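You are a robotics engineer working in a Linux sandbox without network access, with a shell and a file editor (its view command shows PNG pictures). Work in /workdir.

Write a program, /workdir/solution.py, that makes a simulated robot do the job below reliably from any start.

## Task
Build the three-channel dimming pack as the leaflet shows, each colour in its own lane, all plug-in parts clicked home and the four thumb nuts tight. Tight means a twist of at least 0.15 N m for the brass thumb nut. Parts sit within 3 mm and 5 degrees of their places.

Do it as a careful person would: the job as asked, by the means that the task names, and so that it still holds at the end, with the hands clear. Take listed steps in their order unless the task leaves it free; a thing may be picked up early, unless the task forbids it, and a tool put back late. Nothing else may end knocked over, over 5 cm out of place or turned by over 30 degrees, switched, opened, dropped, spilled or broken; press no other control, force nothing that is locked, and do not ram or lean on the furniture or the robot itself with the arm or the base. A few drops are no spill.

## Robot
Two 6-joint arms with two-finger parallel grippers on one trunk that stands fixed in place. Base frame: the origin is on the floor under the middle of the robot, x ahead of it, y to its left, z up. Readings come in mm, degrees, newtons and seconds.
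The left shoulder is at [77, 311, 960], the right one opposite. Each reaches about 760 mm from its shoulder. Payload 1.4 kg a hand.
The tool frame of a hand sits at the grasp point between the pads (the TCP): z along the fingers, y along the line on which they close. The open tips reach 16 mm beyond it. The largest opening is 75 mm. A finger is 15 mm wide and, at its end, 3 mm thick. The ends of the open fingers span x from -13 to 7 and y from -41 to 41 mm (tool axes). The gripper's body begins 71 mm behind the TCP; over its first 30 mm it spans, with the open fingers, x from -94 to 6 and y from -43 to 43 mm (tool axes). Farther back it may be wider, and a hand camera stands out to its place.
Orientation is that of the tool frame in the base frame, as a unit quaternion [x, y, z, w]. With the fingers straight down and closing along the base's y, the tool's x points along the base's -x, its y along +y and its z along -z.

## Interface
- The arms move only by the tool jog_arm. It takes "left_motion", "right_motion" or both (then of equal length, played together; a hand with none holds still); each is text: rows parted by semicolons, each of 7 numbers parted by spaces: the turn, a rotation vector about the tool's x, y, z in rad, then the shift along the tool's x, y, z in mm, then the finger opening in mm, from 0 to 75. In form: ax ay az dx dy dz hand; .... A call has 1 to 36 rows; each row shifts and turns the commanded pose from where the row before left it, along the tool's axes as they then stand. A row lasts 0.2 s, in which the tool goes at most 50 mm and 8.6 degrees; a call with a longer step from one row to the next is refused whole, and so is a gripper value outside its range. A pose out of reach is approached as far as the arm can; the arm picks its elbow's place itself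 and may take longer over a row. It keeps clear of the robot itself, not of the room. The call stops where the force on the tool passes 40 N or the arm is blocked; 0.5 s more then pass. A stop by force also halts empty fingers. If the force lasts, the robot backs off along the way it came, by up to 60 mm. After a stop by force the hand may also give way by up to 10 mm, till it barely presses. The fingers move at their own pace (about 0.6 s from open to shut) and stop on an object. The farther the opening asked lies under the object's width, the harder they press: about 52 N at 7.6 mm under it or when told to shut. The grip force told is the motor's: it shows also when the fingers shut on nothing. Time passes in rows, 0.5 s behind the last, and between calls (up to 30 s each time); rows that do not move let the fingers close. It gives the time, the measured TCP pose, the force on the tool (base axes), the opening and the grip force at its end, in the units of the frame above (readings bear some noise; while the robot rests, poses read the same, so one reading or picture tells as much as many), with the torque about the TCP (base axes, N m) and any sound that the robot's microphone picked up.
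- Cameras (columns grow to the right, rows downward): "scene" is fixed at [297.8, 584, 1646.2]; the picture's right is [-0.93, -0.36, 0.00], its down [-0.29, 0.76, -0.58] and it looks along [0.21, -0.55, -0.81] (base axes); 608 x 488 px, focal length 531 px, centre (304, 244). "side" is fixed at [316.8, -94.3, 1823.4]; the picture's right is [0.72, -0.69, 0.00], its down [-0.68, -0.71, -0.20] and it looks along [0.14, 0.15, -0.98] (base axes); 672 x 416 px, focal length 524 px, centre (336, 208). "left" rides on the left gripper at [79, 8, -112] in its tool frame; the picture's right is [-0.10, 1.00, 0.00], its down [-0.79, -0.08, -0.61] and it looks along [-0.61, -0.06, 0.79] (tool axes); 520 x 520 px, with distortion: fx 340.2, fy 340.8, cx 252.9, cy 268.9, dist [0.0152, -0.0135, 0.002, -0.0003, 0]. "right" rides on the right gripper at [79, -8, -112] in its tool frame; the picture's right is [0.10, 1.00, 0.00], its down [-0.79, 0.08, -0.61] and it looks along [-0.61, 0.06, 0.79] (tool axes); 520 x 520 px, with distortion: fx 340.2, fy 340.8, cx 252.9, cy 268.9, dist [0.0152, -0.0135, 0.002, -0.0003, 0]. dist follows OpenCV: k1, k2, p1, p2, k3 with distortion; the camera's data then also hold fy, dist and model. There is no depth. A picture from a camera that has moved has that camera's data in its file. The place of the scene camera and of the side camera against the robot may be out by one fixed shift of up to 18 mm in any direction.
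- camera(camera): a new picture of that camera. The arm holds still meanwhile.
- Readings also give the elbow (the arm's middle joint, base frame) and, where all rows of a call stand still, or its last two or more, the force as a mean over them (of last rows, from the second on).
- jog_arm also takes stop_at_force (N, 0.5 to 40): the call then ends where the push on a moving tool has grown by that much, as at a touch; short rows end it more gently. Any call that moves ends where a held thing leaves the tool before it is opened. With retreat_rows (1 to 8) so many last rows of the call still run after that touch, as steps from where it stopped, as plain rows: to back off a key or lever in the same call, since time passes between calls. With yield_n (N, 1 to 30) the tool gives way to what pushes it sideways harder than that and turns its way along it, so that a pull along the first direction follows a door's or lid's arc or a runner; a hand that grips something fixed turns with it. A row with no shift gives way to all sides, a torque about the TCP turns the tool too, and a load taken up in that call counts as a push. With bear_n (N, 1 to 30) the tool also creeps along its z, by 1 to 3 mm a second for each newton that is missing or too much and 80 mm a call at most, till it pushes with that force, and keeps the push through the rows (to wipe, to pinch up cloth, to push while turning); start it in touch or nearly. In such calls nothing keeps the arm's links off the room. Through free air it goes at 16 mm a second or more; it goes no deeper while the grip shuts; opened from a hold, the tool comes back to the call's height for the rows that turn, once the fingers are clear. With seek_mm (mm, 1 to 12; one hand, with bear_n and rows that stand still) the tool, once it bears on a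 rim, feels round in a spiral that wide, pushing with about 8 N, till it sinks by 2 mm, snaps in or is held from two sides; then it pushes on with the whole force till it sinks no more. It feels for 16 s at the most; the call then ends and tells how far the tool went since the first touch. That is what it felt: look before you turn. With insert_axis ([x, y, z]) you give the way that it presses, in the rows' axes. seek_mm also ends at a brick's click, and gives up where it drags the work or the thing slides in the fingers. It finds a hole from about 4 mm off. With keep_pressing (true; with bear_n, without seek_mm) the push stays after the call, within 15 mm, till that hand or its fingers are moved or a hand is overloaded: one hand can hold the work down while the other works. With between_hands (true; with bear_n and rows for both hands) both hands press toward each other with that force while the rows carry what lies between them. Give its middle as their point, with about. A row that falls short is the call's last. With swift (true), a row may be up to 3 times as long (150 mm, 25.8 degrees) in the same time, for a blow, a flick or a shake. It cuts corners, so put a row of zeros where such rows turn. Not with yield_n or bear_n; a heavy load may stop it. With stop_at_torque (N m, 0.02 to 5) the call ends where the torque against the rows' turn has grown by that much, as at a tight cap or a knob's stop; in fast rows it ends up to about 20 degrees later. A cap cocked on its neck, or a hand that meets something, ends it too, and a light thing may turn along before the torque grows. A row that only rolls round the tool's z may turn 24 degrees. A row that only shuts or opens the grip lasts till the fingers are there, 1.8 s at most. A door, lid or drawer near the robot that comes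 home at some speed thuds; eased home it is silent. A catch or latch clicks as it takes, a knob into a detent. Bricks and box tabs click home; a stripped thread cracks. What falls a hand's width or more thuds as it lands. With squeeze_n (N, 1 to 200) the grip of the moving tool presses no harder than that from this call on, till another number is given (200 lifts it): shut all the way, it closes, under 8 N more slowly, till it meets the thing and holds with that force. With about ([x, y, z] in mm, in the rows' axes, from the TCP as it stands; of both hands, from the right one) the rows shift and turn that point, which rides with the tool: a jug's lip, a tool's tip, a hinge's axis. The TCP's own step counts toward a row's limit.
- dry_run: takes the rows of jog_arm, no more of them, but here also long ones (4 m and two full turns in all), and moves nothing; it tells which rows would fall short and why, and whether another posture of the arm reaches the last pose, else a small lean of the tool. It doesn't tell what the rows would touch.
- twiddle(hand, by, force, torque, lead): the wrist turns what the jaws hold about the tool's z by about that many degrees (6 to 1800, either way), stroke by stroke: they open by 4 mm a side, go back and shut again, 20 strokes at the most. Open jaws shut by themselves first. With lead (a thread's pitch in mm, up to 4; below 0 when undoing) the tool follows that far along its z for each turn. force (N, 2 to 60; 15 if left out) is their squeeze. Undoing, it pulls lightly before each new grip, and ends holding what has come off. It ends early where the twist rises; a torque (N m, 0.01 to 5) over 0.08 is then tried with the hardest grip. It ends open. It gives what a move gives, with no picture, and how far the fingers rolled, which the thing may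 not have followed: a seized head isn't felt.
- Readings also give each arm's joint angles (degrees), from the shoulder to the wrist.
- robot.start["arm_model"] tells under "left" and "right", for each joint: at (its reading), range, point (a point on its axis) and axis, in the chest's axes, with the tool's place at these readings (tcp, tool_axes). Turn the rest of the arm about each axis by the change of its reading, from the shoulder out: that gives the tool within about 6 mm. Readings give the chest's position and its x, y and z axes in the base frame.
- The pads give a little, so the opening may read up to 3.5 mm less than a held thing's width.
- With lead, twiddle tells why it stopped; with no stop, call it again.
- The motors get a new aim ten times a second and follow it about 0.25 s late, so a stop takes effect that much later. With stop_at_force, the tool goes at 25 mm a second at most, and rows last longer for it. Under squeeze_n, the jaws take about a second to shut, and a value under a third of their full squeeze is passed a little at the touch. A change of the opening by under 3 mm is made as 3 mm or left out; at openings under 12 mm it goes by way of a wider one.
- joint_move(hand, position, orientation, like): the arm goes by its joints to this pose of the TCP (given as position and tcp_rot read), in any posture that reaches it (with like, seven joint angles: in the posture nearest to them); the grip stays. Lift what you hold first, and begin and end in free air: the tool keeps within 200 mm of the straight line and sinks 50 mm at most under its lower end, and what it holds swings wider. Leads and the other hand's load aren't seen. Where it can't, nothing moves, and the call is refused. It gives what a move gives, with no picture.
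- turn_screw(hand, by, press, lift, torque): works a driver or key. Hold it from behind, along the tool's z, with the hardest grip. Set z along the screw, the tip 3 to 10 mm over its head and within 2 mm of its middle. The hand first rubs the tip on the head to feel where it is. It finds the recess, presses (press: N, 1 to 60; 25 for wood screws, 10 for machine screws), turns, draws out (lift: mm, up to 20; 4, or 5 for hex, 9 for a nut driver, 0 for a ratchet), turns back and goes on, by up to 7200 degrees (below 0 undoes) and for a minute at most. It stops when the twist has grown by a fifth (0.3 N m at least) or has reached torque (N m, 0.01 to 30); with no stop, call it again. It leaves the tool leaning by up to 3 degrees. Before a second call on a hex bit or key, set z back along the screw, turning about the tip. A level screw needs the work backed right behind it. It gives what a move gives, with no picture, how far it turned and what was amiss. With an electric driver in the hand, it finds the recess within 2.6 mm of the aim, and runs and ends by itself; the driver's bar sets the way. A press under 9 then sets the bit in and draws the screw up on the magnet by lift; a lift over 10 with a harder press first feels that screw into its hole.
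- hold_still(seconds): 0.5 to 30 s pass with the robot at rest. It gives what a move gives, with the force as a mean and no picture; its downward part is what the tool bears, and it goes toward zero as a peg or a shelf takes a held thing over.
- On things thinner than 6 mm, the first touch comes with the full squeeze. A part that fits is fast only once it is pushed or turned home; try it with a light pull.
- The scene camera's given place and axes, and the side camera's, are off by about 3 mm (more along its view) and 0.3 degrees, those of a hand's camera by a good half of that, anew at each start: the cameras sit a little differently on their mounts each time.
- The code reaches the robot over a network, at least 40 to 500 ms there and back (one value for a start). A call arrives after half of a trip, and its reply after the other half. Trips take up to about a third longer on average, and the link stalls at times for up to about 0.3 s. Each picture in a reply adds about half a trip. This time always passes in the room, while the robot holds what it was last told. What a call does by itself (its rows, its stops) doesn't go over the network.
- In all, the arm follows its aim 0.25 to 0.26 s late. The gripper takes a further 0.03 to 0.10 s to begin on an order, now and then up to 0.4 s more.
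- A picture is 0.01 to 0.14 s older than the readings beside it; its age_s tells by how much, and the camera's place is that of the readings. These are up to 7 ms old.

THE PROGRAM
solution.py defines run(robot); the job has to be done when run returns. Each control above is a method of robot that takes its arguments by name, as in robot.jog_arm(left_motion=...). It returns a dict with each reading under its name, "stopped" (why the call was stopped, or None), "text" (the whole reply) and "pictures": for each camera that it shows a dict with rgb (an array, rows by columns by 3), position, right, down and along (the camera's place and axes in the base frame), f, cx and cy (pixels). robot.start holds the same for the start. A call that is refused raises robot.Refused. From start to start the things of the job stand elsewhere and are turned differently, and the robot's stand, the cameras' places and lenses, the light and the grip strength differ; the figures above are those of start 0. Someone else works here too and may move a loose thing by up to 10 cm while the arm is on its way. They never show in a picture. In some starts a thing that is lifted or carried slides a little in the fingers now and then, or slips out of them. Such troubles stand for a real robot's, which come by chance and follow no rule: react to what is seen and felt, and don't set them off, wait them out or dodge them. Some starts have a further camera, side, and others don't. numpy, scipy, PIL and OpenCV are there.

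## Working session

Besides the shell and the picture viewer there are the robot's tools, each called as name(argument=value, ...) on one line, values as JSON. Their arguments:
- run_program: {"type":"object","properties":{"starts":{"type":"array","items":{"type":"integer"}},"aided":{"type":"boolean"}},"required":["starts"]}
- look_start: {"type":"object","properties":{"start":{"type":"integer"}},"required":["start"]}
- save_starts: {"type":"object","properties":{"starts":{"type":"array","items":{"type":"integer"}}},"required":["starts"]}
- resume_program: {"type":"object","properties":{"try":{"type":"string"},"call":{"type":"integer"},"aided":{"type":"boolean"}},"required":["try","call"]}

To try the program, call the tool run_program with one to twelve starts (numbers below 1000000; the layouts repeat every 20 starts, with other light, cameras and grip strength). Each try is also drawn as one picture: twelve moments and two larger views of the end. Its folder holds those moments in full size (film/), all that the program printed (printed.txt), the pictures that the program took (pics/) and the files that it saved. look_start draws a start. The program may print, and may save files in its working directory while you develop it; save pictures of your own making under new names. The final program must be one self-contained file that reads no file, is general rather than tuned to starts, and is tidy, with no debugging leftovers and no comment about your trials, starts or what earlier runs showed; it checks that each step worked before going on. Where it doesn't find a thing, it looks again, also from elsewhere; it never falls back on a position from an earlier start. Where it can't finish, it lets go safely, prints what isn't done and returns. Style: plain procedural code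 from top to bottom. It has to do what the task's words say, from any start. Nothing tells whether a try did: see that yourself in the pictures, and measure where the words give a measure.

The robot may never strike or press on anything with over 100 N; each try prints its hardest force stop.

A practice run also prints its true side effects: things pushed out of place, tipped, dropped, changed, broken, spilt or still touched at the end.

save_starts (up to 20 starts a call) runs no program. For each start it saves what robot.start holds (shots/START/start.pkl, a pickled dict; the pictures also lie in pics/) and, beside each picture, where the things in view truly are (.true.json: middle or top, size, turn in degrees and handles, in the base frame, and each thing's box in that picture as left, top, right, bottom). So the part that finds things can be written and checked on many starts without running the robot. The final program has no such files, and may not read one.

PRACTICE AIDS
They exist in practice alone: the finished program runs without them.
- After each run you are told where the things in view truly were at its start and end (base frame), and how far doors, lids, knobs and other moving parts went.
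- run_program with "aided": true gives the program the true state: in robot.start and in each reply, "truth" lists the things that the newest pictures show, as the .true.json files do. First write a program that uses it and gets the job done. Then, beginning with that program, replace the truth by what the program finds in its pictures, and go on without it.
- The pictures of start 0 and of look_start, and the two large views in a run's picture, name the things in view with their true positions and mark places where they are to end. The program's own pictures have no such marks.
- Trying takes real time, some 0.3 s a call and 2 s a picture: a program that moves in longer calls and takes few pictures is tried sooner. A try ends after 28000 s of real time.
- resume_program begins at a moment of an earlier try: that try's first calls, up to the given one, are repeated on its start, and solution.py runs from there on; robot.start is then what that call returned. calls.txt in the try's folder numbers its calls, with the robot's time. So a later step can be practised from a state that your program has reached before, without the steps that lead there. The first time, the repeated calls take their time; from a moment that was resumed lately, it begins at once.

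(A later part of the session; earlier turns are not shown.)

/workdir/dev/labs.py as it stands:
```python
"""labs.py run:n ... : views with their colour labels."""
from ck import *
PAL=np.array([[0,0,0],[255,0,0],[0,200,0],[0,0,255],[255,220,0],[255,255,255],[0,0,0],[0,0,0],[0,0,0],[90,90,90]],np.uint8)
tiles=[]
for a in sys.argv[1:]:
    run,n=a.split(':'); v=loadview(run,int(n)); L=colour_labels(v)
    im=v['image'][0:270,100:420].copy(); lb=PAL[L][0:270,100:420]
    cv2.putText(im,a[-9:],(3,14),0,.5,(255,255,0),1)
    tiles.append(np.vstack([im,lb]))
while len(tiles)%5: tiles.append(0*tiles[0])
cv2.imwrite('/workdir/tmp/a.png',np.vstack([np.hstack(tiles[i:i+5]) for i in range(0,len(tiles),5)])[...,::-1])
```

run_program(starts=[221,222,223,224,225,226,227,228,229,230,231,240])

```text
start 221: the program ran to its end; ended at 2864 s after 1835 calls; force stops 0; side effects: none; picture: runs/050_start221/film.png
truly, at the start (base frame, mm): black face plate middle [476.0, -253.0, 778.0], turned -90.0 degrees; white outlet module middle [509.0, 323.0, 767.0], turned -90.0 degrees; white outlet module middle [509.0, 253.0, 767.0], turned -90.0 degrees; white outlet module middle [330.0, 84.0, 767.0], turned 33.0 degrees; yellow fuse middle [317.0, 319.0, 757.0], turned 121.0 degrees; yellow fuse middle [328.0, 38.0, 757.0], turned 0.0 degrees; yellow fuse middle [443.0, 158.0, 757.0], turned -139.0 degrees; red dimmer module middle [510.0, 173.0, 766.0], turned 117.0 degrees; green dimmer module middle [401.0, 197.0, 766.0], turned 107.0 degrees; blue dimmer module middle [219.0, 326.0, 760.0], turned -162.0 degrees; brass thumb nut middle [436.0, 397.0, 752.0], turned -1.0 degrees; brass thumb nut middle [231.0, 173.0, 746.0], turned -158.0 degrees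; brass thumb nut middle [214.0, 234.0, 746.0], turned -50.0 degrees; brass thumb nut middle [304.0, 187.0, 757.0], turned 67.0 degrees; red lamp lens middle [359.0, -228.0, 758.0], turned -153.0 degrees; green lamp lens middle [383.0, -364.0, 758.0], turned 31.0 degrees
truly, at the end (base frame, mm): black face plate middle [449.0, 11.0, 802.0], turned -89.0 degrees; white outlet module middle [486.0, -50.0, 776.0], turned -89.0 degrees; white outlet module middle [485.0, 12.0, 777.0], turned -89.0 degrees; white outlet module middle [484.0, 74.0, 777.0], turned 91.0 degrees; yellow fuse middle [450.0, -51.0, 771.0], turned 91.0 degrees; yellow fuse middle [448.0, 73.0, 771.0], turned 91.0 degrees; yellow fuse middle [449.0, 11.0, 771.0], turned -89.0 degrees; red dimmer module middle [412.0, 72.0, 783.0], turned -89.0 degrees; green dimmer module middle [413.0, 10.0, 783.0], turned 91.0 degrees; blue dimmer module middle [414.0, -52.0, 783.0], turned 91.0 degrees; brass thumb nut middle [397.0, -93.0, 796.0], turned -125.0 degrees; brass thumb nut middle [503.0, -91.0, 796.0], turned 15.0 degrees; brass thumb nut middle [393.0, 113.0, 796.0], turned -149.0 degrees; brass thumb nut middle [499.0, 115.0, 796.0], turned 104.0 degrees; red lamp lens middle [448.0, 73.0, 797.0], turned 3.0 degrees; green lamp lens middle [450.0, 11.0, 797.0], turned 10.0 degrees
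Setback: injected loss
Setback: injected loss
Setback: the dimmer did not go home
Setback: the dimmer did not go home
Setback: the dimmer has slipped
Setback: the lens did not go home
Setback: injected loss

start 222: the program ran to its end; ended at 3073 s after 2126 calls; force stops 4, the hardest at 45 N; side effects: none; picture: runs/050_start222/film.png
truly, at the start (base frame, mm): black face plate middle [576.0, -403.0, 778.0], turned -90.0 degrees; white outlet module middle [571.0, 175.0, 767.0], turned 96.0 degrees; white outlet module middle [618.0, 33.0, 767.0], turned 131.0 degrees; white outlet module middle [551.0, 35.0, 767.0], turned 139.0 degrees; yellow fuse middle [533.0, 157.0, 757.0], turned 87.0 degrees; yellow fuse middle [424.0, -70.0, 757.0], turned -180.0 degrees; yellow fuse middle [488.0, 4.0, 757.0], turned 86.0 degrees; red dimmer module middle [477.0, 53.0, 766.0], turned -106.0 degrees; green dimmer module middle [394.0, -119.0, 766.0], turned -179.0 degrees; blue dimmer module middle [433.0, 245.0, 761.0], turned 104.0 degrees; brass thumb nut middle [373.0, 198.0, 757.0], turned -172.0 degrees; brass thumb nut middle [388.0, 146.0, 757.0], turned -54.0 degrees; brass thumb nut middle [366.0, 23.0, 757.0], turned -46.0 degrees; brass thumb nut middle [334.0, 125.0, 749.0], turned -172.0 degrees; red lamp lens middle [419.0, -415.0, 758.0], turned 126.0 degrees; green lamp lens middle [378.0, -463.0, 758.0], turned 93.0 degrees
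truly, at the end (base frame, mm): black face plate middle [552.0, -139.0, 802.0], turned -90.0 degrees; white outlet module middle [589.0, -201.0, 777.0], turned -90.0 degrees; white outlet module middle [589.0, -139.0, 776.0], turned 90.0 degrees; white outlet module middle [589.0, -77.0, 777.0], turned 90.0 degrees; yellow fuse middle [553.0, -201.0, 771.0], turned 89.0 degrees; yellow fuse middle [553.0, -139.0, 771.0], turned 90.0 degrees; yellow fuse middle [553.0, -77.0, 771.0], turned 89.0 degrees; red dimmer module middle [517.0, -77.0, 783.0], turned 90.0 degrees; green dimmer module middle [517.0, -139.0, 783.0], turned -90.0 degrees; blue dimmer module middle [517.0, -201.0, 783.0], turned 90.0 degrees; brass thumb nut middle [499.0, -242.0, 796.0], turned -12.0 degrees; brass thumb nut middle [499.0, -36.0, 796.0], turned -59.0 degrees; brass thumb nut middle [605.0, -36.0, 796.0], turned 175.0 degrees; brass thumb nut middle [605.0, -242.0, 796.0], turned 25.0 degrees; red lamp lens middle [553.0, -77.0, 797.0], turned 179.0 degrees; green lamp lens middle [553.0, -139.0, 797.0], turned -166.0 degrees
Setback: injected loss
Setback: the outlet did not go home
Setback: the fuse did not go home
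Setback: the fuse did not go home
Setback: the dimmer did not go home
Setback: the fingers missed the dimmer
Setback: the dimmer did not go home
Setback: the left arm fell short of its goal
Setback: injected loss
Setback: injected loss
Setback: the case did not follow

start 223: the program ran to its end; ended at 2916 s after 1965 calls; force stops 0; side effects: none; picture: runs/050_start223/film.png
truly, at the start (base frame, mm): black face plate middle [576.0, -353.0, 778.0], turned -90.0 degrees; white outlet module middle [569.0, 231.0, 767.0], turned -160.0 degrees; white outlet module middle [480.0, 186.0, 767.0], turned -167.0 degrees; white outlet module middle [593.0, 74.0, 767.0], turned -170.0 degrees; yellow fuse middle [397.0, 223.0, 757.0], turned 36.0 degrees; yellow fuse middle [560.0, 127.0, 757.0], turned -76.0 degrees; yellow fuse middle [562.0, 185.0, 757.0], turned -108.0 degrees; red dimmer module middle [495.0, 103.0, 766.0], turned -60.0 degrees; green dimmer module middle [424.0, -48.0, 766.0], turned -40.0 degrees; blue dimmer module middle [307.0, 286.0, 763.0], turned 56.0 degrees; brass thumb nut middle [457.0, 245.0, 757.0], turned 176.0 degrees; brass thumb nut middle [347.0, 86.0, 757.0], turned 119.0 degrees; brass thumb nut middle [451.0, 11.0, 757.0], turned 40.0 degrees; brass thumb nut middle [330.0, 3.0, 746.0], turned -178.0 degrees; red lamp lens middle [375.0, -379.0, 758.0], turned -163.0 degrees; green lamp lens middle [420.0, -444.0, 758.0], turned 52.0 degrees
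truly, at the end (base frame, mm): black face plate middle [547.0, -94.0, 802.0], turned -90.0 degrees; white outlet module middle [585.0, -155.0, 777.0], turned -90.0 degrees; white outlet module middle [584.0, -93.0, 777.0], turned 90.0 degrees; white outlet module middle [584.0, -31.0, 777.0], turned -89.0 degrees; yellow fuse middle [548.0, -93.0, 771.0], turned 91.0 degrees; yellow fuse middle [547.0, -31.0, 771.0], turned -90.0 degrees; yellow fuse middle [549.0, -155.0, 771.0], turned 90.0 degrees; red dimmer module middle [511.0, -32.0, 783.0], turned -90.0 degrees; green dimmer module middle [512.0, -94.0, 783.0], turned -90.0 degrees; blue dimmer module middle [513.0, -156.0, 783.0], turned 90.0 degrees; brass thumb nut middle [495.0, -197.0, 796.0], turned 153.0 degrees; brass thumb nut middle [493.0, 9.0, 796.0], turned 106.0 degrees; brass thumb nut middle [599.0, 10.0, 796.0], turned -107.0 degrees; brass thumb nut middle [601.0, -196.0, 796.0], turned -139.0 degrees; red lamp lens middle [548.0, -32.0, 797.0], turned 5.0 degrees; green lamp lens middle [548.0, -94.0, 797.0], turned 2.0 degrees
Setback: the outlet did not go home
Setback: the outlet did not go home
Setback: the fuse did not go home
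Setback: injected loss
Setback: injected loss
Setback: the knob did not go home
Setback: the knob did not go home
Setback: the case did not follow

start 224: the program ran to its end; ended at 2737 s after 1550 calls; force stops 0; side effects: none; picture: runs/050_start224/film.png
truly, at the start (base frame, mm): black face plate middle [526.0, -303.0, 778.0], turned -90.0 degrees; white outlet module middle [507.0, 307.0, 767.0], turned -131.0 degrees; white outlet module middle [447.0, 134.0, 767.0], turned 4.0 degrees; white outlet module middle [537.0, 123.0, 767.0], turned -91.0 degrees; yellow fuse middle [310.0, 288.0, 757.0], turned -132.0 degrees; yellow fuse middle [494.0, 203.0, 762.0], turned -90.0 degrees; yellow fuse middle [494.0, 133.0, 762.0], turned -90.0 degrees; red dimmer module middle [441.0, 201.0, 766.0], turned 3.0 degrees; green dimmer module middle [380.0, 31.0, 766.0], turned 94.0 degrees; blue dimmer module middle [403.0, 276.0, 766.0], turned -168.0 degrees; brass thumb nut middle [412.0, 321.0, 757.0], turned -158.0 degrees; brass thumb nut middle [284.0, 110.0, 749.0], turned -23.0 degrees; brass thumb nut middle [386.0, 82.0, 757.0], turned -88.0 degrees; brass thumb nut middle [357.0, 198.0, 757.0], turned 149.0 degrees; red lamp lens middle [349.0, -299.0, 758.0], turned -90.0 degrees; green lamp lens middle [375.0, -234.0, 758.0], turned 5.0 degrees
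truly, at the end (base frame, mm): black face plate middle [493.0, -41.0, 802.0], turned -88.0 degrees; white outlet module middle [531.0, -102.0, 776.0], turned -87.0 degrees; white outlet module middle [527.0, 22.0, 777.0], turned 92.0 degrees; white outlet module middle [529.0, -40.0, 776.0], turned -88.0 degrees; yellow fuse middle [495.0, -103.0, 771.0], turned -88.0 degrees; yellow fuse middle [493.0, -42.0, 771.0], turned 92.0 degrees; yellow fuse middle [491.0, 20.0, 771.0], turned -88.0 degrees; red dimmer module middle [455.0, 19.0, 783.0], turned 91.0 degrees; green dimmer module middle [457.0, -43.0, 783.0], turned -88.0 degrees; blue dimmer module middle [459.0, -105.0, 783.0], turned 92.0 degrees; brass thumb nut middle [442.0, -146.0, 796.0], turned 135.0 degrees; brass thumb nut middle [548.0, -143.0, 796.0], turned -115.0 degrees; brass thumb nut middle [542.0, 63.0, 796.0], turned 174.0 degrees; brass thumb nut middle [436.0, 60.0, 796.0], turned 167.0 degrees; red lamp lens middle [492.0, 21.0, 798.0], turned 63.0 degrees; green lamp lens middle [494.0, -41.0, 797.0], turned 27.0 degrees
Setback: the outlet did not go home
Setback: injected loss
Setback: injected loss
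Setback: the knob did not go home
Setback: the case did not follow

start 225: the program ran to its end; ended at 2743 s after 1738 calls; force stops 2, the hardest at 45 N; side effects: none; picture: runs/050_start225/film.png
truly, at the start (base frame, mm): black face plate middle [476.0, -353.0, 778.0], turned -90.0 degrees; white outlet module middle [509.0, 223.0, 767.0], turned -90.0 degrees; white outlet module middle [509.0, 153.0, 767.0], turned -90.0 degrees; white outlet module middle [477.0, 90.0, 767.0], turned -157.0 degrees; yellow fuse middle [249.0, 223.0, 757.0], turned -3.0 degrees; yellow fuse middle [467.0, 190.0, 757.0], turned 100.0 degrees; yellow fuse middle [413.0, 103.0, 757.0], turned -127.0 degrees; red dimmer module middle [310.0, -101.0, 766.0], turned 158.0 degrees; green dimmer module middle [374.0, 83.0, 774.0], turned -90.0 degrees; blue dimmer module middle [418.0, 308.0, 754.0], turned -158.0 degrees; brass thumb nut middle [400.0, 208.0, 757.0], turned 28.0 degrees; brass thumb nut middle [250.0, 120.0, 757.0], turned 148.0 degrees; brass thumb nut middle [260.0, 36.0, 757.0], turned 72.0 degrees; brass thumb nut middle [307.0, 95.0, 757.0], turned -111.0 degrees; red lamp lens middle [299.0, -349.0, 758.0], turned -90.0 degrees; green lamp lens middle [291.0, -395.0, 758.0], turned -136.0 degrees
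truly, at the end (base frame, mm): black face plate middle [446.0, -90.0, 802.0], turned -89.0 degrees; white outlet module middle [483.0, -151.0, 777.0], turned -90.0 degrees; white outlet module middle [483.0, -89.0, 777.0], turned -89.0 degrees; white outlet module middle [482.0, -28.0, 777.0], turned -89.0 degrees; yellow fuse middle [448.0, -152.0, 771.0], turned -89.0 degrees; yellow fuse middle [447.0, -90.0, 772.0], turned 91.0 degrees; yellow fuse middle [446.0, -28.0, 771.0], turned 91.0 degrees; red dimmer module middle [410.0, -28.0, 783.0], turned -90.0 degrees; green dimmer module middle [411.0, -90.0, 783.0], turned -89.0 degrees; blue dimmer module middle [412.0, -152.0, 783.0], turned -89.0 degrees; brass thumb nut middle [394.0, -193.0, 796.0], turned -83.0 degrees; brass thumb nut middle [392.0, 13.0, 796.0], turned 80.0 degrees; brass thumb nut middle [500.0, -192.0, 796.0], turned 71.0 degrees; brass thumb nut middle [498.0, 14.0, 796.0], turned -117.0 degrees; red lamp lens middle [446.0, -28.0, 797.0], turned -15.0 degrees; green lamp lens middle [447.0, -90.0, 797.0], turned -38.0 degrees
Setback: the dimmer is no longer there
Setback: injected loss
Setback: injected loss
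Setback: the dimmer did not go home
Setback: the dimmer did not go home
Setback: the dimmer did not go home
Setback: injected loss

start 226: the program ran to its end; ended at 2559 s after 1647 calls; force stops 0; side effects: none; picture: runs/050_start226/film.png
truly, at the start (base frame, mm): black face plate middle [526.0, -303.0, 778.0], turned -90.0 degrees; white outlet module middle [559.0, 273.0, 767.0], turned -90.0 degrees; white outlet module middle [559.0, 203.0, 767.0], turned -90.0 degrees; white outlet module middle [559.0, 133.0, 767.0], turned -90.0 degrees; yellow fuse middle [597.0, 352.0, 751.0], turned 165.0 degrees; yellow fuse middle [506.0, 240.0, 757.0], turned 13.0 degrees; yellow fuse middle [494.0, 133.0, 762.0], turned -90.0 degrees; red dimmer module middle [443.0, 114.0, 766.0], turned 42.0 degrees; green dimmer module middle [372.0, 15.0, 766.0], turned 135.0 degrees; blue dimmer module middle [284.0, 331.0, 755.0], turned 70.0 degrees; brass thumb nut middle [380.0, 259.0, 757.0], turned 141.0 degrees; brass thumb nut middle [309.0, 134.0, 757.0], turned 72.0 degrees; brass thumb nut middle [363.0, 103.0, 757.0], turned -40.0 degrees; brass thumb nut middle [281.0, 211.0, 746.0], turned -178.0 degrees; red lamp lens middle [324.0, -409.0, 758.0], turned -103.0 degrees; green lamp lens middle [432.0, -351.0, 758.0], turned -157.0 degrees
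truly, at the end (base frame, mm): black face plate middle [501.0, -42.0, 802.0], turned -89.0 degrees; white outlet module middle [540.0, -103.0, 777.0], turned -89.0 degrees; white outlet module middle [539.0, -41.0, 777.0], turned -89.0 degrees; white outlet module middle [538.0, 21.0, 777.0], turned -89.0 degrees; yellow fuse middle [504.0, -104.0, 771.0], turned -89.0 degrees; yellow fuse middle [503.0, -42.0, 771.0], turned -89.0 degrees; yellow fuse middle [502.0, 20.0, 771.0], turned -90.0 degrees; red dimmer module middle [466.0, 20.0, 783.0], turned -89.0 degrees; green dimmer module middle [467.0, -43.0, 783.0], turned -89.0 degrees; blue dimmer module middle [468.0, -104.0, 783.0], turned -89.0 degrees; brass thumb nut middle [451.0, -146.0, 796.0], turned -67.0 degrees; brass thumb nut middle [557.0, -144.0, 796.0], turned 3.0 degrees; brass thumb nut middle [553.0, 62.0, 796.0], turned 89.0 degrees; brass thumb nut middle [447.0, 60.0, 796.0], turned 174.0 degrees; red lamp lens middle [501.0, 20.0, 797.0], turned -104.0 degrees; green lamp lens middle [502.0, -42.0, 797.0], turned 118.0 degrees
Setback: injected loss
Setback: the fuse did not go home
Setback: the fuse did not go home
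Setback: the dimmer did not go home
Setback: injected loss
Setback: the case did not follow

start 227: the program ran to its end; ended at 2735 s after 1670 calls; force stops 0; side effects: none; picture: runs/050_start227/film.png
truly, at the start (base frame, mm): black face plate middle [476.0, -303.0, 778.0], turned -90.0 degrees; white outlet module middle [548.0, 100.0, 767.0], turned 170.0 degrees; white outlet module middle [485.0, 130.0, 767.0], turned 27.0 degrees; white outlet module middle [311.0, -17.0, 767.0], turned -63.0 degrees; yellow fuse middle [308.0, 320.0, 757.0], turned -107.0 degrees; yellow fuse middle [408.0, 120.0, 757.0], turned 88.0 degrees; yellow fuse middle [402.0, 184.0, 757.0], turned -60.0 degrees; red dimmer module middle [316.0, 44.0, 766.0], turned 163.0 degrees; green dimmer module middle [374.0, 133.0, 774.0], turned -90.0 degrees; blue dimmer module middle [404.0, 320.0, 766.0], turned 75.0 degrees; brass thumb nut middle [335.0, 262.0, 757.0], turned 86.0 degrees; brass thumb nut middle [233.0, 65.0, 749.0], turned 131.0 degrees; brass thumb nut middle [231.0, 243.0, 746.0], turned -108.0 degrees; brass thumb nut middle [273.0, 135.0, 757.0], turned -1.0 degrees; red lamp lens middle [287.0, -283.0, 758.0], turned -179.0 degrees; green lamp lens middle [299.0, -361.0, 758.0], turned -90.0 degrees
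truly, at the end (base frame, mm): black face plate middle [448.0, -40.0, 802.0], turned -90.0 degrees; white outlet module middle [485.0, -101.0, 776.0], turned 90.0 degrees; white outlet module middle [484.0, 23.0, 777.0], turned 90.0 degrees; white outlet module middle [485.0, -39.0, 777.0], turned -90.0 degrees; yellow fuse middle [449.0, -101.0, 771.0], turned 90.0 degrees; yellow fuse middle [448.0, 23.0, 771.0], turned -89.0 degrees; yellow fuse middle [449.0, -39.0, 771.0], turned 90.0 degrees; red dimmer module middle [412.0, 23.0, 783.0], turned 90.0 degrees; green dimmer module middle [413.0, -39.0, 783.0], turned -89.0 degrees; brass thumb nut middle [394.0, 64.0, 796.0], turned 87.0 degrees; brass thumb nut middle [501.0, -142.0, 796.0], turned -71.0 degrees; brass thumb nut middle [395.0, -142.0, 796.0], turned -46.0 degrees; brass thumb nut middle [500.0, 64.0, 796.0], turned -35.0 degrees; red lamp lens middle [449.0, 22.0, 797.0], turned -40.0 degrees; green lamp lens middle [449.0, -40.0, 797.0], turned -9.0 degrees; blue lamp lens middle [449.0, -102.0, 797.0], turned 146.0 degrees
Setback: the outlet did not go home
Setback: the outlet did not go home
Setback: the fuse did not go home
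Setback: injected loss
Setback: the knob did not go home
Setback: the knob did not go home

start 228: the program ran to its end; ended at 2698 s after 1841 calls; force stops 0; side effects: none; picture: runs/050_start228/film.png
truly, at the start (base frame, mm): black face plate middle [526.0, -353.0, 778.0], turned -90.0 degrees; white outlet module middle [559.0, 223.0, 767.0], turned -90.0 degrees; white outlet module middle [559.0, 153.0, 767.0], turned -90.0 degrees; white outlet module middle [559.0, 83.0, 767.0], turned -90.0 degrees; yellow fuse middle [544.0, 304.0, 751.0], turned 163.0 degrees; yellow fuse middle [500.0, 191.0, 757.0], turned -67.0 degrees; yellow fuse middle [511.0, 152.0, 757.0], turned 88.0 degrees; red dimmer module middle [424.0, 153.0, 774.0], turned -90.0 degrees; green dimmer module middle [424.0, 83.0, 774.0], turned -90.0 degrees; blue dimmer module middle [449.0, 294.0, 762.0], turned 70.0 degrees; brass thumb nut middle [324.0, 204.0, 757.0], turned 156.0 degrees; brass thumb nut middle [398.0, 19.0, 757.0], turned 18.0 degrees; brass thumb nut middle [280.0, 28.0, 746.0], turned -22.0 degrees; brass thumb nut middle [352.0, 139.0, 757.0], turned -80.0 degrees; red lamp lens middle [348.0, -362.0, 758.0], turned -115.0 degrees; green lamp lens middle [362.0, -409.0, 758.0], turned 83.0 degrees
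truly, at the end (base frame, mm): black face plate middle [505.0, -91.0, 802.0], turned -90.0 degrees; white outlet module middle [542.0, -153.0, 777.0], turned -90.0 degrees; white outlet module middle [542.0, -91.0, 777.0], turned -90.0 degrees; white outlet module middle [542.0, -29.0, 777.0], turned -90.0 degrees; yellow fuse middle [506.0, -153.0, 771.0], turned 89.0 degrees; yellow fuse middle [506.0, -91.0, 771.0], turned -90.0 degrees; yellow fuse middle [507.0, -29.0, 771.0], turned 90.0 degrees; red dimmer module middle [471.0, -28.0, 783.0], turned -91.0 degrees; green dimmer module middle [470.0, -90.0, 783.0], turned -90.0 degrees; blue dimmer module middle [470.0, -152.0, 783.0], turned -90.0 degrees; brass thumb nut middle [452.0, -193.0, 796.0], turned 156.0 degrees; brass thumb nut middle [559.0, 12.0, 796.0], turned 65.0 degrees; brass thumb nut middle [558.0, -194.0, 796.0], turned -79.0 degrees; brass thumb nut middle [453.0, 13.0, 796.0], turned -72.0 degrees; red lamp lens middle [507.0, -29.0, 797.0], turned -45.0 degrees; green lamp lens middle [506.0, -91.0, 797.0], turned 150.0 degrees
Setback: the outlet did not go home
Setback: injected loss
Setback: the fingers missed the dimmer
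Setback: the fingers missed the dimmer
Setback: injected loss
Setback: the lens did not go home
Setback: the lens did not go home
Setback: the knob did not go home
Setback: the case did not follow

start 229: the program ran to its end; ended at 2742 s after 1787 calls; force stops 1, the hardest at 40 N; side effects: none; picture: runs/050_start229/film.png
truly, at the start (base frame, mm): black face plate middle [476.0, -353.0, 778.0], turned -90.0 degrees; white outlet module middle [604.0, 226.0, 757.0], turned 1.0 degrees; white outlet module middle [386.0, 64.0, 767.0], turned 49.0 degrees; white outlet module middle [508.0, 57.0, 767.0], turned 174.0 degrees; yellow fuse middle [342.0, 298.0, 746.0], turned 161.0 degrees; yellow fuse middle [519.0, 107.0, 757.0], turned -41.0 degrees; yellow fuse middle [457.0, 95.0, 757.0], turned -52.0 degrees; red dimmer module middle [398.0, 168.0, 766.0], turned -170.0 degrees; green dimmer module middle [286.0, -99.0, 766.0], turned -62.0 degrees; blue dimmer module middle [225.0, 288.0, 756.0], turned 178.0 degrees; brass thumb nut middle [495.0, 293.0, 749.0], turned -108.0 degrees; brass thumb nut middle [235.0, 140.0, 751.0], turned -59.0 degrees; brass thumb nut middle [274.0, 186.0, 757.0], turned 96.0 degrees; brass thumb nut middle [329.0, 100.0, 757.0], turned -164.0 degrees; red lamp lens middle [275.0, -470.0, 758.0], turned 152.0 degrees; green lamp lens middle [314.0, -398.0, 758.0], turned -81.0 degrees
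truly, at the end (base frame, mm): black face plate middle [444.0, -91.0, 802.0], turned -89.0 degrees; white outlet module middle [481.0, -153.0, 777.0], turned -90.0 degrees; white outlet module middle [480.0, -29.0, 776.0], turned -89.0 degrees; white outlet module middle [480.0, -91.0, 776.0], turned 91.0 degrees; yellow fuse middle [445.0, -153.0, 772.0], turned -89.0 degrees; yellow fuse middle [444.0, -91.0, 771.0], turned -90.0 degrees; yellow fuse middle [444.0, -29.0, 771.0], turned -90.0 degrees; red dimmer module middle [408.0, -29.0, 783.0], turned -89.0 degrees; green dimmer module middle [408.0, -91.0, 783.0], turned -90.0 degrees; blue dimmer module middle [409.0, -153.0, 783.0], turned -90.0 degrees; brass thumb nut middle [392.0, -195.0, 796.0], turned 56.0 degrees; brass thumb nut middle [498.0, -193.0, 796.0], turned -154.0 degrees; brass thumb nut middle [389.0, 11.0, 796.0], turned 127.0 degrees; brass thumb nut middle [495.0, 13.0, 796.0], turned -96.0 degrees; red lamp lens middle [444.0, -29.0, 797.0], turned -97.0 degrees; green lamp lens middle [445.0, -91.0, 797.0], turned -156.0 degrees
Setback: injected loss
Setback: injected loss
Setback: the dimmer did not go home
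Setback: the dimmer did not go home
Setback: the lens did not go home
Setback: injected loss

start 230: the program ran to its end; ended at 2924 s after 1884 calls; force stops 2, the hardest at 43 N; side effects: none; picture: runs/050_start230/film.png
truly, at the start (base frame, mm): black face plate middle [576.0, -403.0, 778.0], turned -90.0 degrees; white outlet module middle [609.0, 173.0, 767.0], turned -90.0 degrees; white outlet module middle [389.0, -61.0, 767.0], turned -73.0 degrees; white outlet module middle [609.0, 33.0, 767.0], turned -90.0 degrees; yellow fuse middle [666.0, 243.0, 751.0], turned -100.0 degrees; yellow fuse middle [565.0, 27.0, 757.0], turned 64.0 degrees; yellow fuse middle [512.0, 71.0, 757.0], turned -107.0 degrees; red dimmer module middle [490.0, 133.0, 766.0], turned -61.0 degrees; green dimmer module middle [561.0, 130.0, 766.0], turned 5.0 degrees; blue dimmer module middle [478.0, 264.0, 763.0], turned 28.0 degrees; brass thumb nut middle [362.0, 184.0, 757.0], turned -122.0 degrees; brass thumb nut middle [336.0, -38.0, 751.0], turned -89.0 degrees; brass thumb nut middle [363.0, 48.0, 757.0], turned -65.0 degrees; brass thumb nut middle [345.0, 100.0, 757.0], turned -146.0 degrees; red lamp lens middle [422.0, -425.0, 758.0], turned -10.0 degrees; green lamp lens middle [432.0, -517.0, 758.0], turned -91.0 degrees
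truly, at the end (base frame, mm): black face plate middle [557.0, -141.0, 802.0], turned -90.0 degrees; white outlet module middle [594.0, -202.0, 777.0], turned -90.0 degrees; white outlet module middle [595.0, -78.0, 776.0], turned -90.0 degrees; white outlet module middle [595.0, -140.0, 777.0], turned 90.0 degrees; yellow fuse middle [558.0, -202.0, 771.0], turned -91.0 degrees; yellow fuse middle [559.0, -140.0, 771.0], turned 89.0 degrees; yellow fuse middle [559.0, -78.0, 771.0], turned -91.0 degrees; red dimmer module middle [523.0, -78.0, 783.0], turned -91.0 degrees; green dimmer module middle [523.0, -140.0, 783.0], turned -90.0 degrees; blue dimmer module middle [522.0, -202.0, 783.0], turned 90.0 degrees; brass thumb nut middle [504.0, -243.0, 796.0], turned -137.0 degrees; brass thumb nut middle [611.0, -37.0, 796.0], turned 102.0 degrees; brass thumb nut middle [610.0, -243.0, 796.0], turned -63.0 degrees; brass thumb nut middle [505.0, -37.0, 796.0], turned -49.0 degrees; red lamp lens middle [558.0, -79.0, 797.0], turned 22.0 degrees; green lamp lens middle [558.0, -141.0, 797.0], turned -23.0 degrees
Setback: injected loss
Setback: the fuse did not go home
Setback: the fuse did not go home
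Setback: the dimmer did not go home
Setback: injected loss
Setback: injected loss
Setback: the case did not follow

start 231: the program ran to its end; ended at 3334 s after 2453 calls; force stops 1, the hardest at 40 N; side effects: none; picture: runs/050_start231/film.png
truly, at the start (base frame, mm): black face plate middle [576.0, -253.0, 778.0], turned -90.0 degrees; white outlet module middle [609.0, 323.0, 767.0], turned -90.0 degrees; white outlet module middle [609.0, 253.0, 767.0], turned -90.0 degrees; white outlet module middle [609.0, 183.0, 767.0], turned -90.0 degrees; yellow fuse middle [498.0, 380.0, 757.0], turned -74.0 degrees; yellow fuse middle [563.0, 241.0, 757.0], turned 39.0 degrees; yellow fuse middle [492.0, 205.0, 757.0], turned -169.0 degrees; red dimmer module middle [502.0, 274.0, 766.0], turned 164.0 degrees; green dimmer module middle [388.0, 55.0, 766.0], turned 18.0 degrees; blue dimmer module middle [385.0, 416.0, 763.0], turned -3.0 degrees; brass thumb nut middle [429.0, 368.0, 757.0], turned -42.0 degrees; brass thumb nut middle [348.0, 247.0, 757.0], turned 146.0 degrees; brass thumb nut middle [443.0, 216.0, 757.0], turned -159.0 degrees; brass thumb nut middle [388.0, 141.0, 757.0], turned -180.0 degrees; red lamp lens middle [476.0, -212.0, 758.0], turned 11.0 degrees; green lamp lens middle [373.0, -271.0, 758.0], turned 28.0 degrees
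truly, at the end (base frame, mm): black face plate middle [436.0, 23.0, 802.0], turned -85.0 degrees; white outlet module middle [479.0, -36.0, 777.0], turned -85.0 degrees; white outlet module middle [473.0, 26.0, 777.0], turned -84.0 degrees; white outlet module middle [467.0, 88.0, 776.0], turned -85.0 degrees; yellow fuse middle [443.0, -39.0, 771.0], turned 95.0 degrees; yellow fuse middle [437.0, 23.0, 771.0], turned -85.0 degrees; yellow fuse middle [431.0, 84.0, 771.0], turned -85.0 degrees; red dimmer module middle [396.0, 81.0, 783.0], turned -85.0 degrees; green dimmer module middle [402.0, 19.0, 783.0], turned -85.0 degrees; blue dimmer module middle [407.0, -42.0, 783.0], turned -85.0 degrees; brass thumb nut middle [393.0, -85.0, 796.0], turned 15.0 degrees; brass thumb nut middle [374.0, 120.0, 796.0], turned 161.0 degrees; brass thumb nut middle [498.0, -75.0, 796.0], turned -144.0 degrees; brass thumb nut middle [479.0, 130.0, 796.0], turned -154.0 degrees; red lamp lens middle [431.0, 85.0, 797.0], turned -180.0 degrees; green lamp lens middle [437.0, 23.0, 797.0], turned 14.0 degrees
Setback: the outlet did not go home
Setback: the outlet did not go home
Setback: the fuse is no longer there
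Setback: the fuse did not go home
Setback: injected loss
Setback: the knob did not go home
Setback: the knob did not go home
Setback: the case was not found again
Setback: the case was not found again
Setback: the case was not found again
Setback: the case was not found again
Setback: the case was not found again
Setback: the case was not found again
Setback: the case was not found again

start 240: the program ran to its end; ended at 3368 s after 1792 calls; force stops 0; side effects: none; picture: runs/050_start240/film.png
truly, at the start (base frame, mm): black face plate middle [626.0, -253.0, 778.0], turned -90.0 degrees; white outlet module middle [659.0, 323.0, 767.0], turned -90.0 degrees; white outlet module middle [659.0, 253.0, 767.0], turned -90.0 degrees; white outlet module middle [659.0, 183.0, 767.0], turned -90.0 degrees; yellow fuse middle [438.0, 337.0, 757.0], turned -103.0 degrees; yellow fuse middle [575.0, 227.0, 757.0], turned -4.0 degrees; yellow fuse middle [558.0, 192.0, 757.0], turned -33.0 degrees; red dimmer module middle [524.0, 253.0, 774.0], turned -90.0 degrees; green dimmer module middle [477.0, 67.0, 766.0], turned -111.0 degrees; blue dimmer module middle [577.0, 335.0, 766.0], turned 29.0 degrees; brass thumb nut middle [465.0, 394.0, 752.0], turned 0.0 degrees; brass thumb nut middle [396.0, 158.0, 757.0], turned 123.0 degrees; brass thumb nut middle [484.0, 193.0, 757.0], turned -63.0 degrees; brass thumb nut middle [382.0, 202.0, 746.0], turned -27.0 degrees; red lamp lens middle [494.0, -311.0, 758.0], turned 68.0 degrees; green lamp lens middle [426.0, -346.0, 758.0], turned -166.0 degrees
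truly, at the end (base frame, mm): black face plate middle [599.0, 14.0, 802.0], turned -88.0 degrees; white outlet module middle [638.0, -48.0, 776.0], turned -89.0 degrees; white outlet module middle [636.0, 14.0, 777.0], turned -89.0 degrees; white outlet module middle [634.0, 76.0, 776.0], turned -88.0 degrees; yellow fuse middle [602.0, -49.0, 771.0], turned 91.0 degrees; yellow fuse middle [600.0, 13.0, 771.0], turned 92.0 degrees; yellow fuse middle [598.0, 75.0, 771.0], turned -88.0 degrees; red dimmer module middle [562.0, 74.0, 783.0], turned -89.0 degrees; green dimmer module middle [564.0, 12.0, 783.0], turned 92.0 degrees; blue dimmer module middle [566.0, -50.0, 783.0], turned 91.0 degrees; brass thumb nut middle [549.0, -92.0, 796.0], turned 28.0 degrees; brass thumb nut middle [655.0, -88.0, 796.0], turned 155.0 degrees; brass thumb nut middle [649.0, 117.0, 796.0], turned -114.0 degrees; brass thumb nut middle [543.0, 114.0, 796.0], turned -9.0 degrees; red lamp lens middle [598.0, 76.0, 797.0], turned -81.0 degrees; green lamp lens middle [600.0, 14.0, 797.0], turned 131.0 degrees
Setback: the outlet did not go home
Setback: injected loss
Setback: injected loss
Setback: the lens did not go home
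Setback: the lens did not go home
Setback: the knob did not go home
Setback: the case did not follow
Setback: the case did not follow
```

```bash
cd /workdir && for d in runs/050_start*; do echo "== $d"; grep -h "ALL DONE\|NOT DONE\|CRASH\|FAILED" $d/log.txt | cut -c1-150; done; echo; grep -n "put_case_back\|INJECT slide" runs/050_start231/log.txt | head; awk '/INJECT slide/{f=1} f' runs/050_start231/log.txt | cut -c1-200 | head -90
```

```text
== runs/050_start221
[2856 c1830 v467] ALL DONE
== runs/050_start222
[3066 c2120 v533] ALL DONE
== runs/050_start223
[2909 c1960 v470] ALL DONE
== runs/050_start224
[2728 c1545 v385] ALL DONE
== runs/050_start225
[2736 c1733 v437] ALL DONE
== runs/050_start226
[2551 c1642 v413] ALL DONE
== runs/050_start227
[2727 c1665 v407] ALL DONE
== runs/050_start228
[2691 c1836 v471] ALL DONE
== runs/050_start229
[2736 c1782 v435] ALL DONE
== runs/050_start230
[2916 c1878 v468] ALL DONE
== runs/050_start231
[3326 c2448 v610] CK 2448 FAILED put_case_back  rss 271 cpu 144
[3326 c2448 v610] ALL DONE
== runs/050_start240
[3358 c1787 v427] ALL DONE

1030:[2504 c1715 v442] INJECT slide
1557:[3326 c2448 v610] CK 2448 FAILED put_case_back  rss 271 cpu 144
[2504 c1715 v442] INJECT slide
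[2506 c1716 v442]     drag 18 of 39 F 2.7 L 9.0 [ 2.81  6.52  1.4   0.33 -0.99  0.98]
[2507 c1717 v442]     drag 25 of 39 F 3.9 L 9.0 [-8.96  7.13  1.01  1.13  1.63  0.28]
[2508 c1718 v442]     drag 31 of 39 F 5.0 L 9.0 [-9.26  6.9   0.8   1.56  1.73 -0.29]
[2509 c1719 v442]     drag 37 of 39 F 5.7 L 9.0 [-5.75  6.28  1.47  1.44  1.17 -0.02]
[2509 c1720 v442]   !! jog_arm stopped in row 2 (left hand): the arm was blocked; the commanded pose is now the measured one []
[2510 c1720 v442]     drag 34 of 39 F 4.7 L 9.0 [-8.17  7.31 -0.75  1.68  1.76 -0.41]
[2513 c1721 v442]     drag 44 of 39 F 4.6 L 9.0 [ 1.27  5.64  2.02  1.21 -0.74  0.74]
[2517 c1724 v442]     anchor left [ 0.11 -0.04  0.07 -0.02 -0.39 -0.33]
[2519 c1726 v442]     anchor left [ 0.   -0.02  0.02 -0.04 -0.04 -0.02]
[2522 c1729 v443]     case match 0.20 n 304 [ 4.04 -1.1   0.18 -0.19  0.41 -0.15]
[2522 c1729 v443]     case match 0.20 n 308 [ 5.4  -4.52 -1.31 -0.04  0.31  0.01]
[2523 c1730 v443]     anchor left [-0.04  0.31 -0.64  0.34  0.08  0.09]
[2526 c1733 v444]     case match 0.15 n 315 [ 3.59 -1.13  0.31 -0.11  0.48  0.55]
[2526 c1733 v444]     case match 0.17 n 417 [ 9.21  0.49  3.01  0.24 -0.1   6.73]
[2527 c1734 v444]     anchor left [ 0.01  0.07 -0.24  0.2  -0.08 -0.02]
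[2531 c1737 v445]     case match 0.13 n 388 [ 3.16 -0.13  1.56  0.09 -0.28  2.19]
[2531 c1737 v445]     case match 0.22 n 487 [17.65 -1.72  2.59  0.96 -0.45  1.29]
[2536 c1739 v445]     anchor right [ 0.06  0.11 -0.13  0.02  0.04  0.04]
[2540 c1742 v446]     case match 0.20 n 314 [ 0.9   1.12 -0.82  0.22  0.48  0.12]
[2540 c1742 v446]     case match 0.19 n 326 [ 1.19  4.65 -1.32  0.08  0.26 -0.04]
[2541 c1743 v446]     anchor right [-0.04 -0.27  0.19 -0.06 -0.18  0.04]
[2544 c1746 v447]     case match 0.06 n 318 [ 3.02  1.38  0.38  0.13 -0.05 -0.11]
[2544 c1746 v447]     case match 0.17 n 458 [12.84  1.74  9.35 -0.2  -0.26 -0.06]
[2545 c1747 v447]     anchor right [ 0.01  0.1  -0.42  0.35  0.1   0.  ]
[2549 c1750 v448]     case match 0.17 n 304 [ 3.99 -0.63  0.05  0.18  0.65 -0.22]
[2549 c1750 v448]     case match 0.23 n 381 [17.81 -4.84 -0.25  0.13  0.76 -0.68]
[2554 c1752 v448]     anchor left [-0.03  0.17 -0.2  -0.01 -0.06 -0.08]
[2557 c1755 v449]     case match 0.16 n 417 [ 2.86  0.94  4.92 -0.16 -0.75  1.35]
[2557 c1755 v449]     case match 0.21 n 379 [11.59 -1.85 -1.27  0.18 -0.24  4.76]
[2559 c1756 v449]     anchor left [ 0.06 -0.05 -0.05  0.02 -0.08 -0.09]
[2561 c1759 v450]     case match 0.19 n 400 [ 4.83  2.28  7.09 -0.07 -0.01  0.45]
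[2561 c1759 v450]     case match 0.21 n 402 [18.88  6.1   3.05  0.09  0.11  0.75]
[2562 c1760 v450]     anchor left [ 0.14 -0.19  0.23 -0.21 -0.1  -0.18]
[2565 c1763 v451]     case match 0.16 n 401 [-0.81 -0.39 -0.07  0.15  0.02  0.2 ]
[2565 c1763 v451]     case match 0.17 n 489 [ 10.54 -11.74   1.6   -0.16   0.28  -0.75]
[2566 c1764 v451]     anchor left [-0.04  0.01 -0.07  0.09  0.06  0.12]
[2569 c1767 v452]     case match 0.19 n 356 [ 4.81  4.71  1.86 -0.03  0.82  0.64]
[2569 c1767 v452]     case match 0.21 n 485 [17.5  -3.26  4.09  0.02 -0.14  0.53]
[2570 c1768 v452]     anchor left [ 0.02 -0.07  0.25 -0.26  0.09 -0.02]
[2572 c1771 v453]     case match 0.17 n 311 [ 4.84 -2.02  1.7  -0.28  0.77  0.85]
[2572 c1771 v453]     case match 0.20 n 420 [14.02 10.73  5.29 -0.01 -0.16  0.14]
[2574 c1772 v453]     anchor left [-0.    0.15 -0.46  0.26 -0.07 -0.15]
[2577 c1775 v454]     case match 0.22 n 274 [ 5.45  1.98  0.22 -0.66  0.19  4.05]
[2577 c1775 v454]     case match 0.21 n 328 [ 5.2   7.95  0.23 -0.38  0.12  4.64]
[2578 c1776 v454]     anchor left [ 0.02 -0.1   0.07  0.02  0.03  0.02]
[2580 c1779 v455]     case match 0.18 n 283 [ 1.4   3.36 -0.54  0.05  0.24 -0.04]
[2580 c1779 v455]     case match 0.19 n 287 [ 6.02  4.81 -3.85 -0.17  0.64 -0.67]
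[2582 c1780 v455]     anchor left [ 0.01 -0.2   0.26 -0.02 -0.01 -0.01]
[2584 c1783 v456]     case match 0.19 n 242 [ 2.47 -1.72  4.32  0.03  0.26  0.01]
[2584 c1783 v456]     case match 0.22 n 246 [15.99 -1.54 -0.36  0.06  0.15  0.19]
[2585 c1784 v456]     anchor left [ 0.03  0.13 -0.54  0.41  0.09  0.04]
[2588 c1787 v457]     case match 0.18 n 346 [ 1.21 -0.14  6.88  0.14 -0.66 -0.17]
[2588 c1787 v457]     case match 0.18 n 311 [ 6.19 -3.23  1.41  0.05 -0.11 -0.34]
[2592 c1789 v457]     anchor right [ 0.11  0.03  0.06 -0.04 -0.   -0.02]
[2595 c1792 v458]     case match 0.19 n 342 [ 3.96 -2.15 -3.76 -0.05  0.76 -0.57]
[2595 c1792 v458]     case match 0.18 n 393 [10.34 -2.6   1.54  0.23 -0.25  4.82]
[2597 c1793 v458]     anchor right [-0.08  0.08 -0.18  0.18 -0.06  0.12]
[2599 c1796 v459]     case match 0.17 n 363 [ 1.85 -2.59  0.05  0.16  0.08  0.97]
[2599 c1796 v459]     case match 0.19 n 367 [ 8.77  5.45 -1.92 -0.04  0.16  4.97]
[2600 c1797 v459]     anchor right [ 0.14 -0.05  0.08 -0.09 -0.06 -0.13]
[2603 c1800 v460]     case match 0.18 n 393 [ 5.29  6.43  1.77  0.4   0.37 -0.4 ]
[2603 c1800 v460]     case match 0.16 n 512 [-2.03 10.32  0.3   0.25  0.46 -5.53]
[2605 c1801 v460]     anchor right [-0.07 -0.1   0.05  0.06  0.    0.11]
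[2607 c1804 v461]     case match 0.17 n 295 [ 3.49 -1.82  1.67  0.17  0.31  0.31]
[2607 c1804 v461]     case match 0.20 n 506 [19.1  -4.27  5.45 -0.13 -0.49  4.89]
[2608 c1805 v461]     anchor right [-0.05 -0.11  0.14 -0.25  0.04  0.  ]
[2611 c1808 v462]     case match 0.16 n 312 [ 2.08  1.88  3.47 -0.16  0.18  1.6 ]
[2611 c1808 v462]     case match 0.14 n 292 [12.02  1.95  4.8   0.1  -0.11  0.87]
[2612 c1809 v462]     anchor right [-0.01  0.08 -0.19  0.16  0.05 -0.07]
[2615 c1812 v463]     case match 0.18 n 404 [ 4.72  5.19  4.7   0.09  0.69 -1.08]
[2615 c1812 v463]     case match 0.19 n 519 [14.66 16.67  0.81 -0.08  0.68  0.67]
[2616 c1813 v463]     anchor right [-0.06 -0.03 -0.01  0.02 -0.06  0.07]
[2619 c1816 v464]     case match 0.21 n 301 [ 1.62  1.38  0.36 -0.09  0.25 -0.25]
[2619 c1816 v464]     case match 0.21 n 292 [2.08 1.08 0.13 0.14 0.39 0.01]
[2621 c1817 v464]     anchor right [ 0.16 -0.22  0.09 -0.   -0.1  -0.14]
[2623 c1820 v465]     case match 0.22 n 242 [ 4.41  0.89 -1.68 -0.27  0.56  0.12]
[2623 c1820 v465]     case match 0.19 n 266 [ 6.25 11.62 -3.7  -0.08  0.28  0.04]
[2624 c1821 v465]     anchor right [ 0.03  0.18 -0.39  0.23 -0.05 -0.12]
[2628 c1824 v466]     case match 0.18 n 350 [-0.26  1.04  7.93  0.49 -0.99  0.31]
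[2628 c1824 v466]     case match 0.18 n 365 [18.04  6.07 -1.1  -0.04  0.53 -1.1 ]
[2628 c1824 v466] TROUBLE the case was not found again
[2628 c1824 v466] CK 1824 trouble
[2636 c1830 v466]     anchor left [-0.04  0.07 -0.05  0.06  0.03  0.11]
[2640 c1833 v467]     case match 0.20 n 300 [ 4.38 -0.37  0.28 -0.1   0.34 -0.17]
[2640 c1833 v467]     case match 0.16 n 387 [ 7.5   4.32 -2.87  0.09  0.23  0.07]
[2641 c1834 v467]     anchor left [ 0.11 -0.41  0.53 -0.31  0.05 -0.13]
[2644 c1837 v468]     case match 0.17 n 317 [ 4.45 -0.22 -1.11 -0.08  0.82  0.04]
[2644 c1837 v468]     case match 0.17 n 424 [10.   -0.06  2.84  0.03 -0.59  5.83]
[2645 c1838 v468]     anchor left [-0.02  0.16 -0.41  0.42 -0.02 -0.02]
```

```bash
cd /workdir/dev && python3 labs.py 050_start231:443 050_start231:444 050_start231:446; awk '/INJECT slide/{f=1} f' ../runs/050_start223/log.txt | grep -v anchor | cut -c1-160 | head -60
```

```text
[2775 c1846 v449] INJECT slide
[2777 c1847 v449]     drag 10 of 34 F 3.7 L 9.0 [-6.17 -0.87  0.61 -0.18  0.85 -0.19]
[2778 c1848 v449]     drag 15 of 34 F 5.1 L 9.0 [-11.34  -0.78   0.56  -0.46   1.96   0.32]
[2779 c1849 v449]     drag 30 of 34 F 5.2 L 9.0 [-0.93 -2.19  0.95 -0.25 -0.03 -0.35]
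[2780 c1850 v449]     drag 44 of 34 F 4.5 L 9.0 [ 5.82 -2.8   2.47  0.27 -1.21 -0.96]
[2788 c1857 v450]     case match 0.16 n 447 [-3.93 -6.51  2.5  -0.14 -0.4  -0.37]
[2788 c1857 v450]     case match 0.15 n 516 [-5.47 -8.27  4.38 -0.22 -0.54 -1.33]
[2793 c1861 v451]     case match 0.13 n 409 [-6.56 -3.64 -0.77  0.25 -0.07 -1.52]
[2793 c1861 v451]     case match 0.14 n 413 [-6.56 -2.2  -1.19  0.03 -0.05 -1.58]
[2798 c1865 v452]     case match 0.16 n 404 [-1.69 -4.38  2.92 -0.12 -0.57 -0.95]
[2798 c1865 v452]     case match 0.18 n 457 [27.26 -4.84  0.23 -0.2   0.36 -0.39]
[2807 c1870 v453]     case match 0.24 n 408 [-3.16 -5.77 -1.24 -1.28  1.14 -2.01]
[2807 c1870 v453]     case match 0.24 n 410 [-3.28 -5.95 -1.24 -1.29  1.07 -2.22]
[2811 c1874 v454]     case match 0.21 n 416 [-0.85 -7.18  0.54 -0.18  0.72 -1.56]
[2811 c1874 v454]     case match 0.22 n 419 [-0.71 -7.5   0.4  -0.46  0.7  -2.05]
[2817 c1878 v455]     case match 0.19 n 294 [-0.04 -0.74  1.94 -0.3  -0.38 -0.48]
[2817 c1878 v455]     case match 0.24 n 410 [15.64  0.67  1.99 -0.59 -0.12 -0.86]
[2823 c1882 v456]     case match 0.20 n 371 [-0.71 -5.48 -0.49 -0.35  1.06 -0.95]
[2823 c1882 v456]     case match 0.18 n 388 [-0.12 -6.15 -1.15 -0.46  0.92 -1.34]
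[2827 c1886 v457]     case match 0.14 n 498 [-0.55 -6.18  5.55  0.16 -0.53 -0.62]
[2827 c1886 v457]     case match 0.19 n 475 [-16.07  -6.39   2.53  -0.16   0.48  -0.75]
[2831 c1890 v458]     case match 0.27 n 302 [-3.96 -3.89 -0.03 -0.01 -0.3  -0.69]
[2831 c1890 v458]     case match 0.27 n 302 [-3.88 -4.26 -0.18 -0.16 -0.37 -0.95]
[2836 c1894 v459]     case match 0.21 n 369 [-0.04 -6.92  4.44 -0.   -0.46 -0.19]
[2836 c1894 v459]     case match 0.25 n 304 [ 0.44 -7.58  4.14 -0.13 -0.45 -0.75]
[2839 c1898 v460]     case match 0.21 n 396 [-2.35 -7.02 -3.85  0.39 -0.11 -0.77]
[2839 c1898 v460]     case match 0.21 n 417 [-6.14 -8.05  1.75 -0.01 -0.25  2.61]
[2844 c1902 v461]     case match 0.15 n 286 [-1.22 -2.36 -2.75  0.37  0.3  -1.55]
[2844 c1902 v461]     case match 0.18 n 348 [ -4.21 -19.84  -0.28  -0.25   0.35  -2.67]
[2848 c1906 v462]     case match 0.22 n 350 [-1.98 -3.45 -0.98 -0.23  0.04 -0.88]
[2848 c1906 v462]     case match 0.22 n 363 [-1.58 -4.45 -1.32 -0.22 -0.04 -1.07]
[2852 c1910 v463]     case match 0.22 n 368 [-0.91 -4.71  1.86 -0.22  0.84 -1.24]
[2852 c1910 v463]     case match 0.25 n 356 [-1.21 -4.06  1.4  -0.28  0.3  -0.01]
[2857 c1914 v464]     case match 0.27 n 162 [ 1.76  0.03  2.58  0.14 -0.27 -0.24]
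[2857 c1914 v464]     case match 0.27 n 165 [ 1.44  0.26  3.05  0.15 -0.21 -0.21]
[2865 c1919 v465]     case match 0.21 n 368 [-1.77 -5.32  0.09 -0.03  1.11 -0.97]
[2865 c1919 v465]     case match 0.18 n 394 [-1.17 -5.98 -0.56 -0.29  1.   -1.42]
[2869 c1923 v466]     case match 0.18 n 458 [-3.21 -5.46  2.12 -0.07 -0.85 -0.93]
[2869 c1923 v466]     case match 0.18 n 483 [-3.78 -5.74  2.76 -0.27 -0.85 -1.31]
[2869 c1923 v466]     case match 0.87 n 370 [ 1.22  0.19  1.75 -0.07 -0.12  0.35]
[2869 c1923 v466] HAULED [-95.6   -3.36   0.     0.     0.    -2.08]
[2869 c1923 v466] TROUBLE the case did not follow
[2869 c1923 v466] CK 1923 trouble
[2876 c1931 v467]     case match 0.92 n 334 [-0.02 -0.08  0.6   0.19  0.07 -0.02]
[2880 c1935 v468]     case match 0.97 n 307 [ 0.79  0.35  0.61  0.24  0.03 -0.07]
[2884 c1939 v469]     case match 0.94 n 254 [ 0.13  0.38  0.95  0.2   0.01 -0.1 ]
[2886 c1941 v469]     creep [-0.17 -0.63 -0.58  0.05  0.18 -0.06]
[2890 c1945 v469]     creep [-0.75  0.4   0.09  0.29 -0.19  0.03]
[2892 c1946 v469]     shut 68.2
[2894 c1947 v469]     drag 6 of 95 F 4.3 L 9.0 [-10.49  -0.77   1.47  -0.23   1.68  -0.  ]
[2895 c1948 v469]     drag 14 of 95 F 5.2 L 9.0 [-7.9  -1.34  1.2  -0.37  1.48  0.31]
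[2896 c1949 v469]     drag 30 of 95 F 5.2 L 9.0 [ 0.34 -2.38  1.64 -0.23 -0.34 -0.32]
[2898 c1950 v469]     drag 48 of 95 F 4.9 L 9.0 [ 2.05 -2.53  1.59 -0.44 -0.59 -0.64]
[2899 c1951 v469]     drag 60 of 95 F 5.3 L 9.0 [-3.31 -2.48  1.39 -0.5   0.19 -0.14]
[2900 c1952 v469]     drag 80 of 95 F 4.9 L 9.0 [ 3.82 -1.83  3.03 -0.48 -1.37 -0.79]
[2902 c1953 v469]     drag 97 of 95 F 4.8 L 9.0 [ 0.95 -2.5   1.4  -0.28 -0.69 -0.51]
[2909 c1960 v470]     case match 0.75 n 380 [-5.32 -0.07  0.72  0.1   0.1   0.71]
[2909 c1960 v470] HAULED [-2.35 -2.77  0.    0.    0.    0.24]
[2909 c1960 v470] CK 1960 DONE put_case_back  rss 261 cpu 112
[2909 c1960 v470] ALL DONE
```

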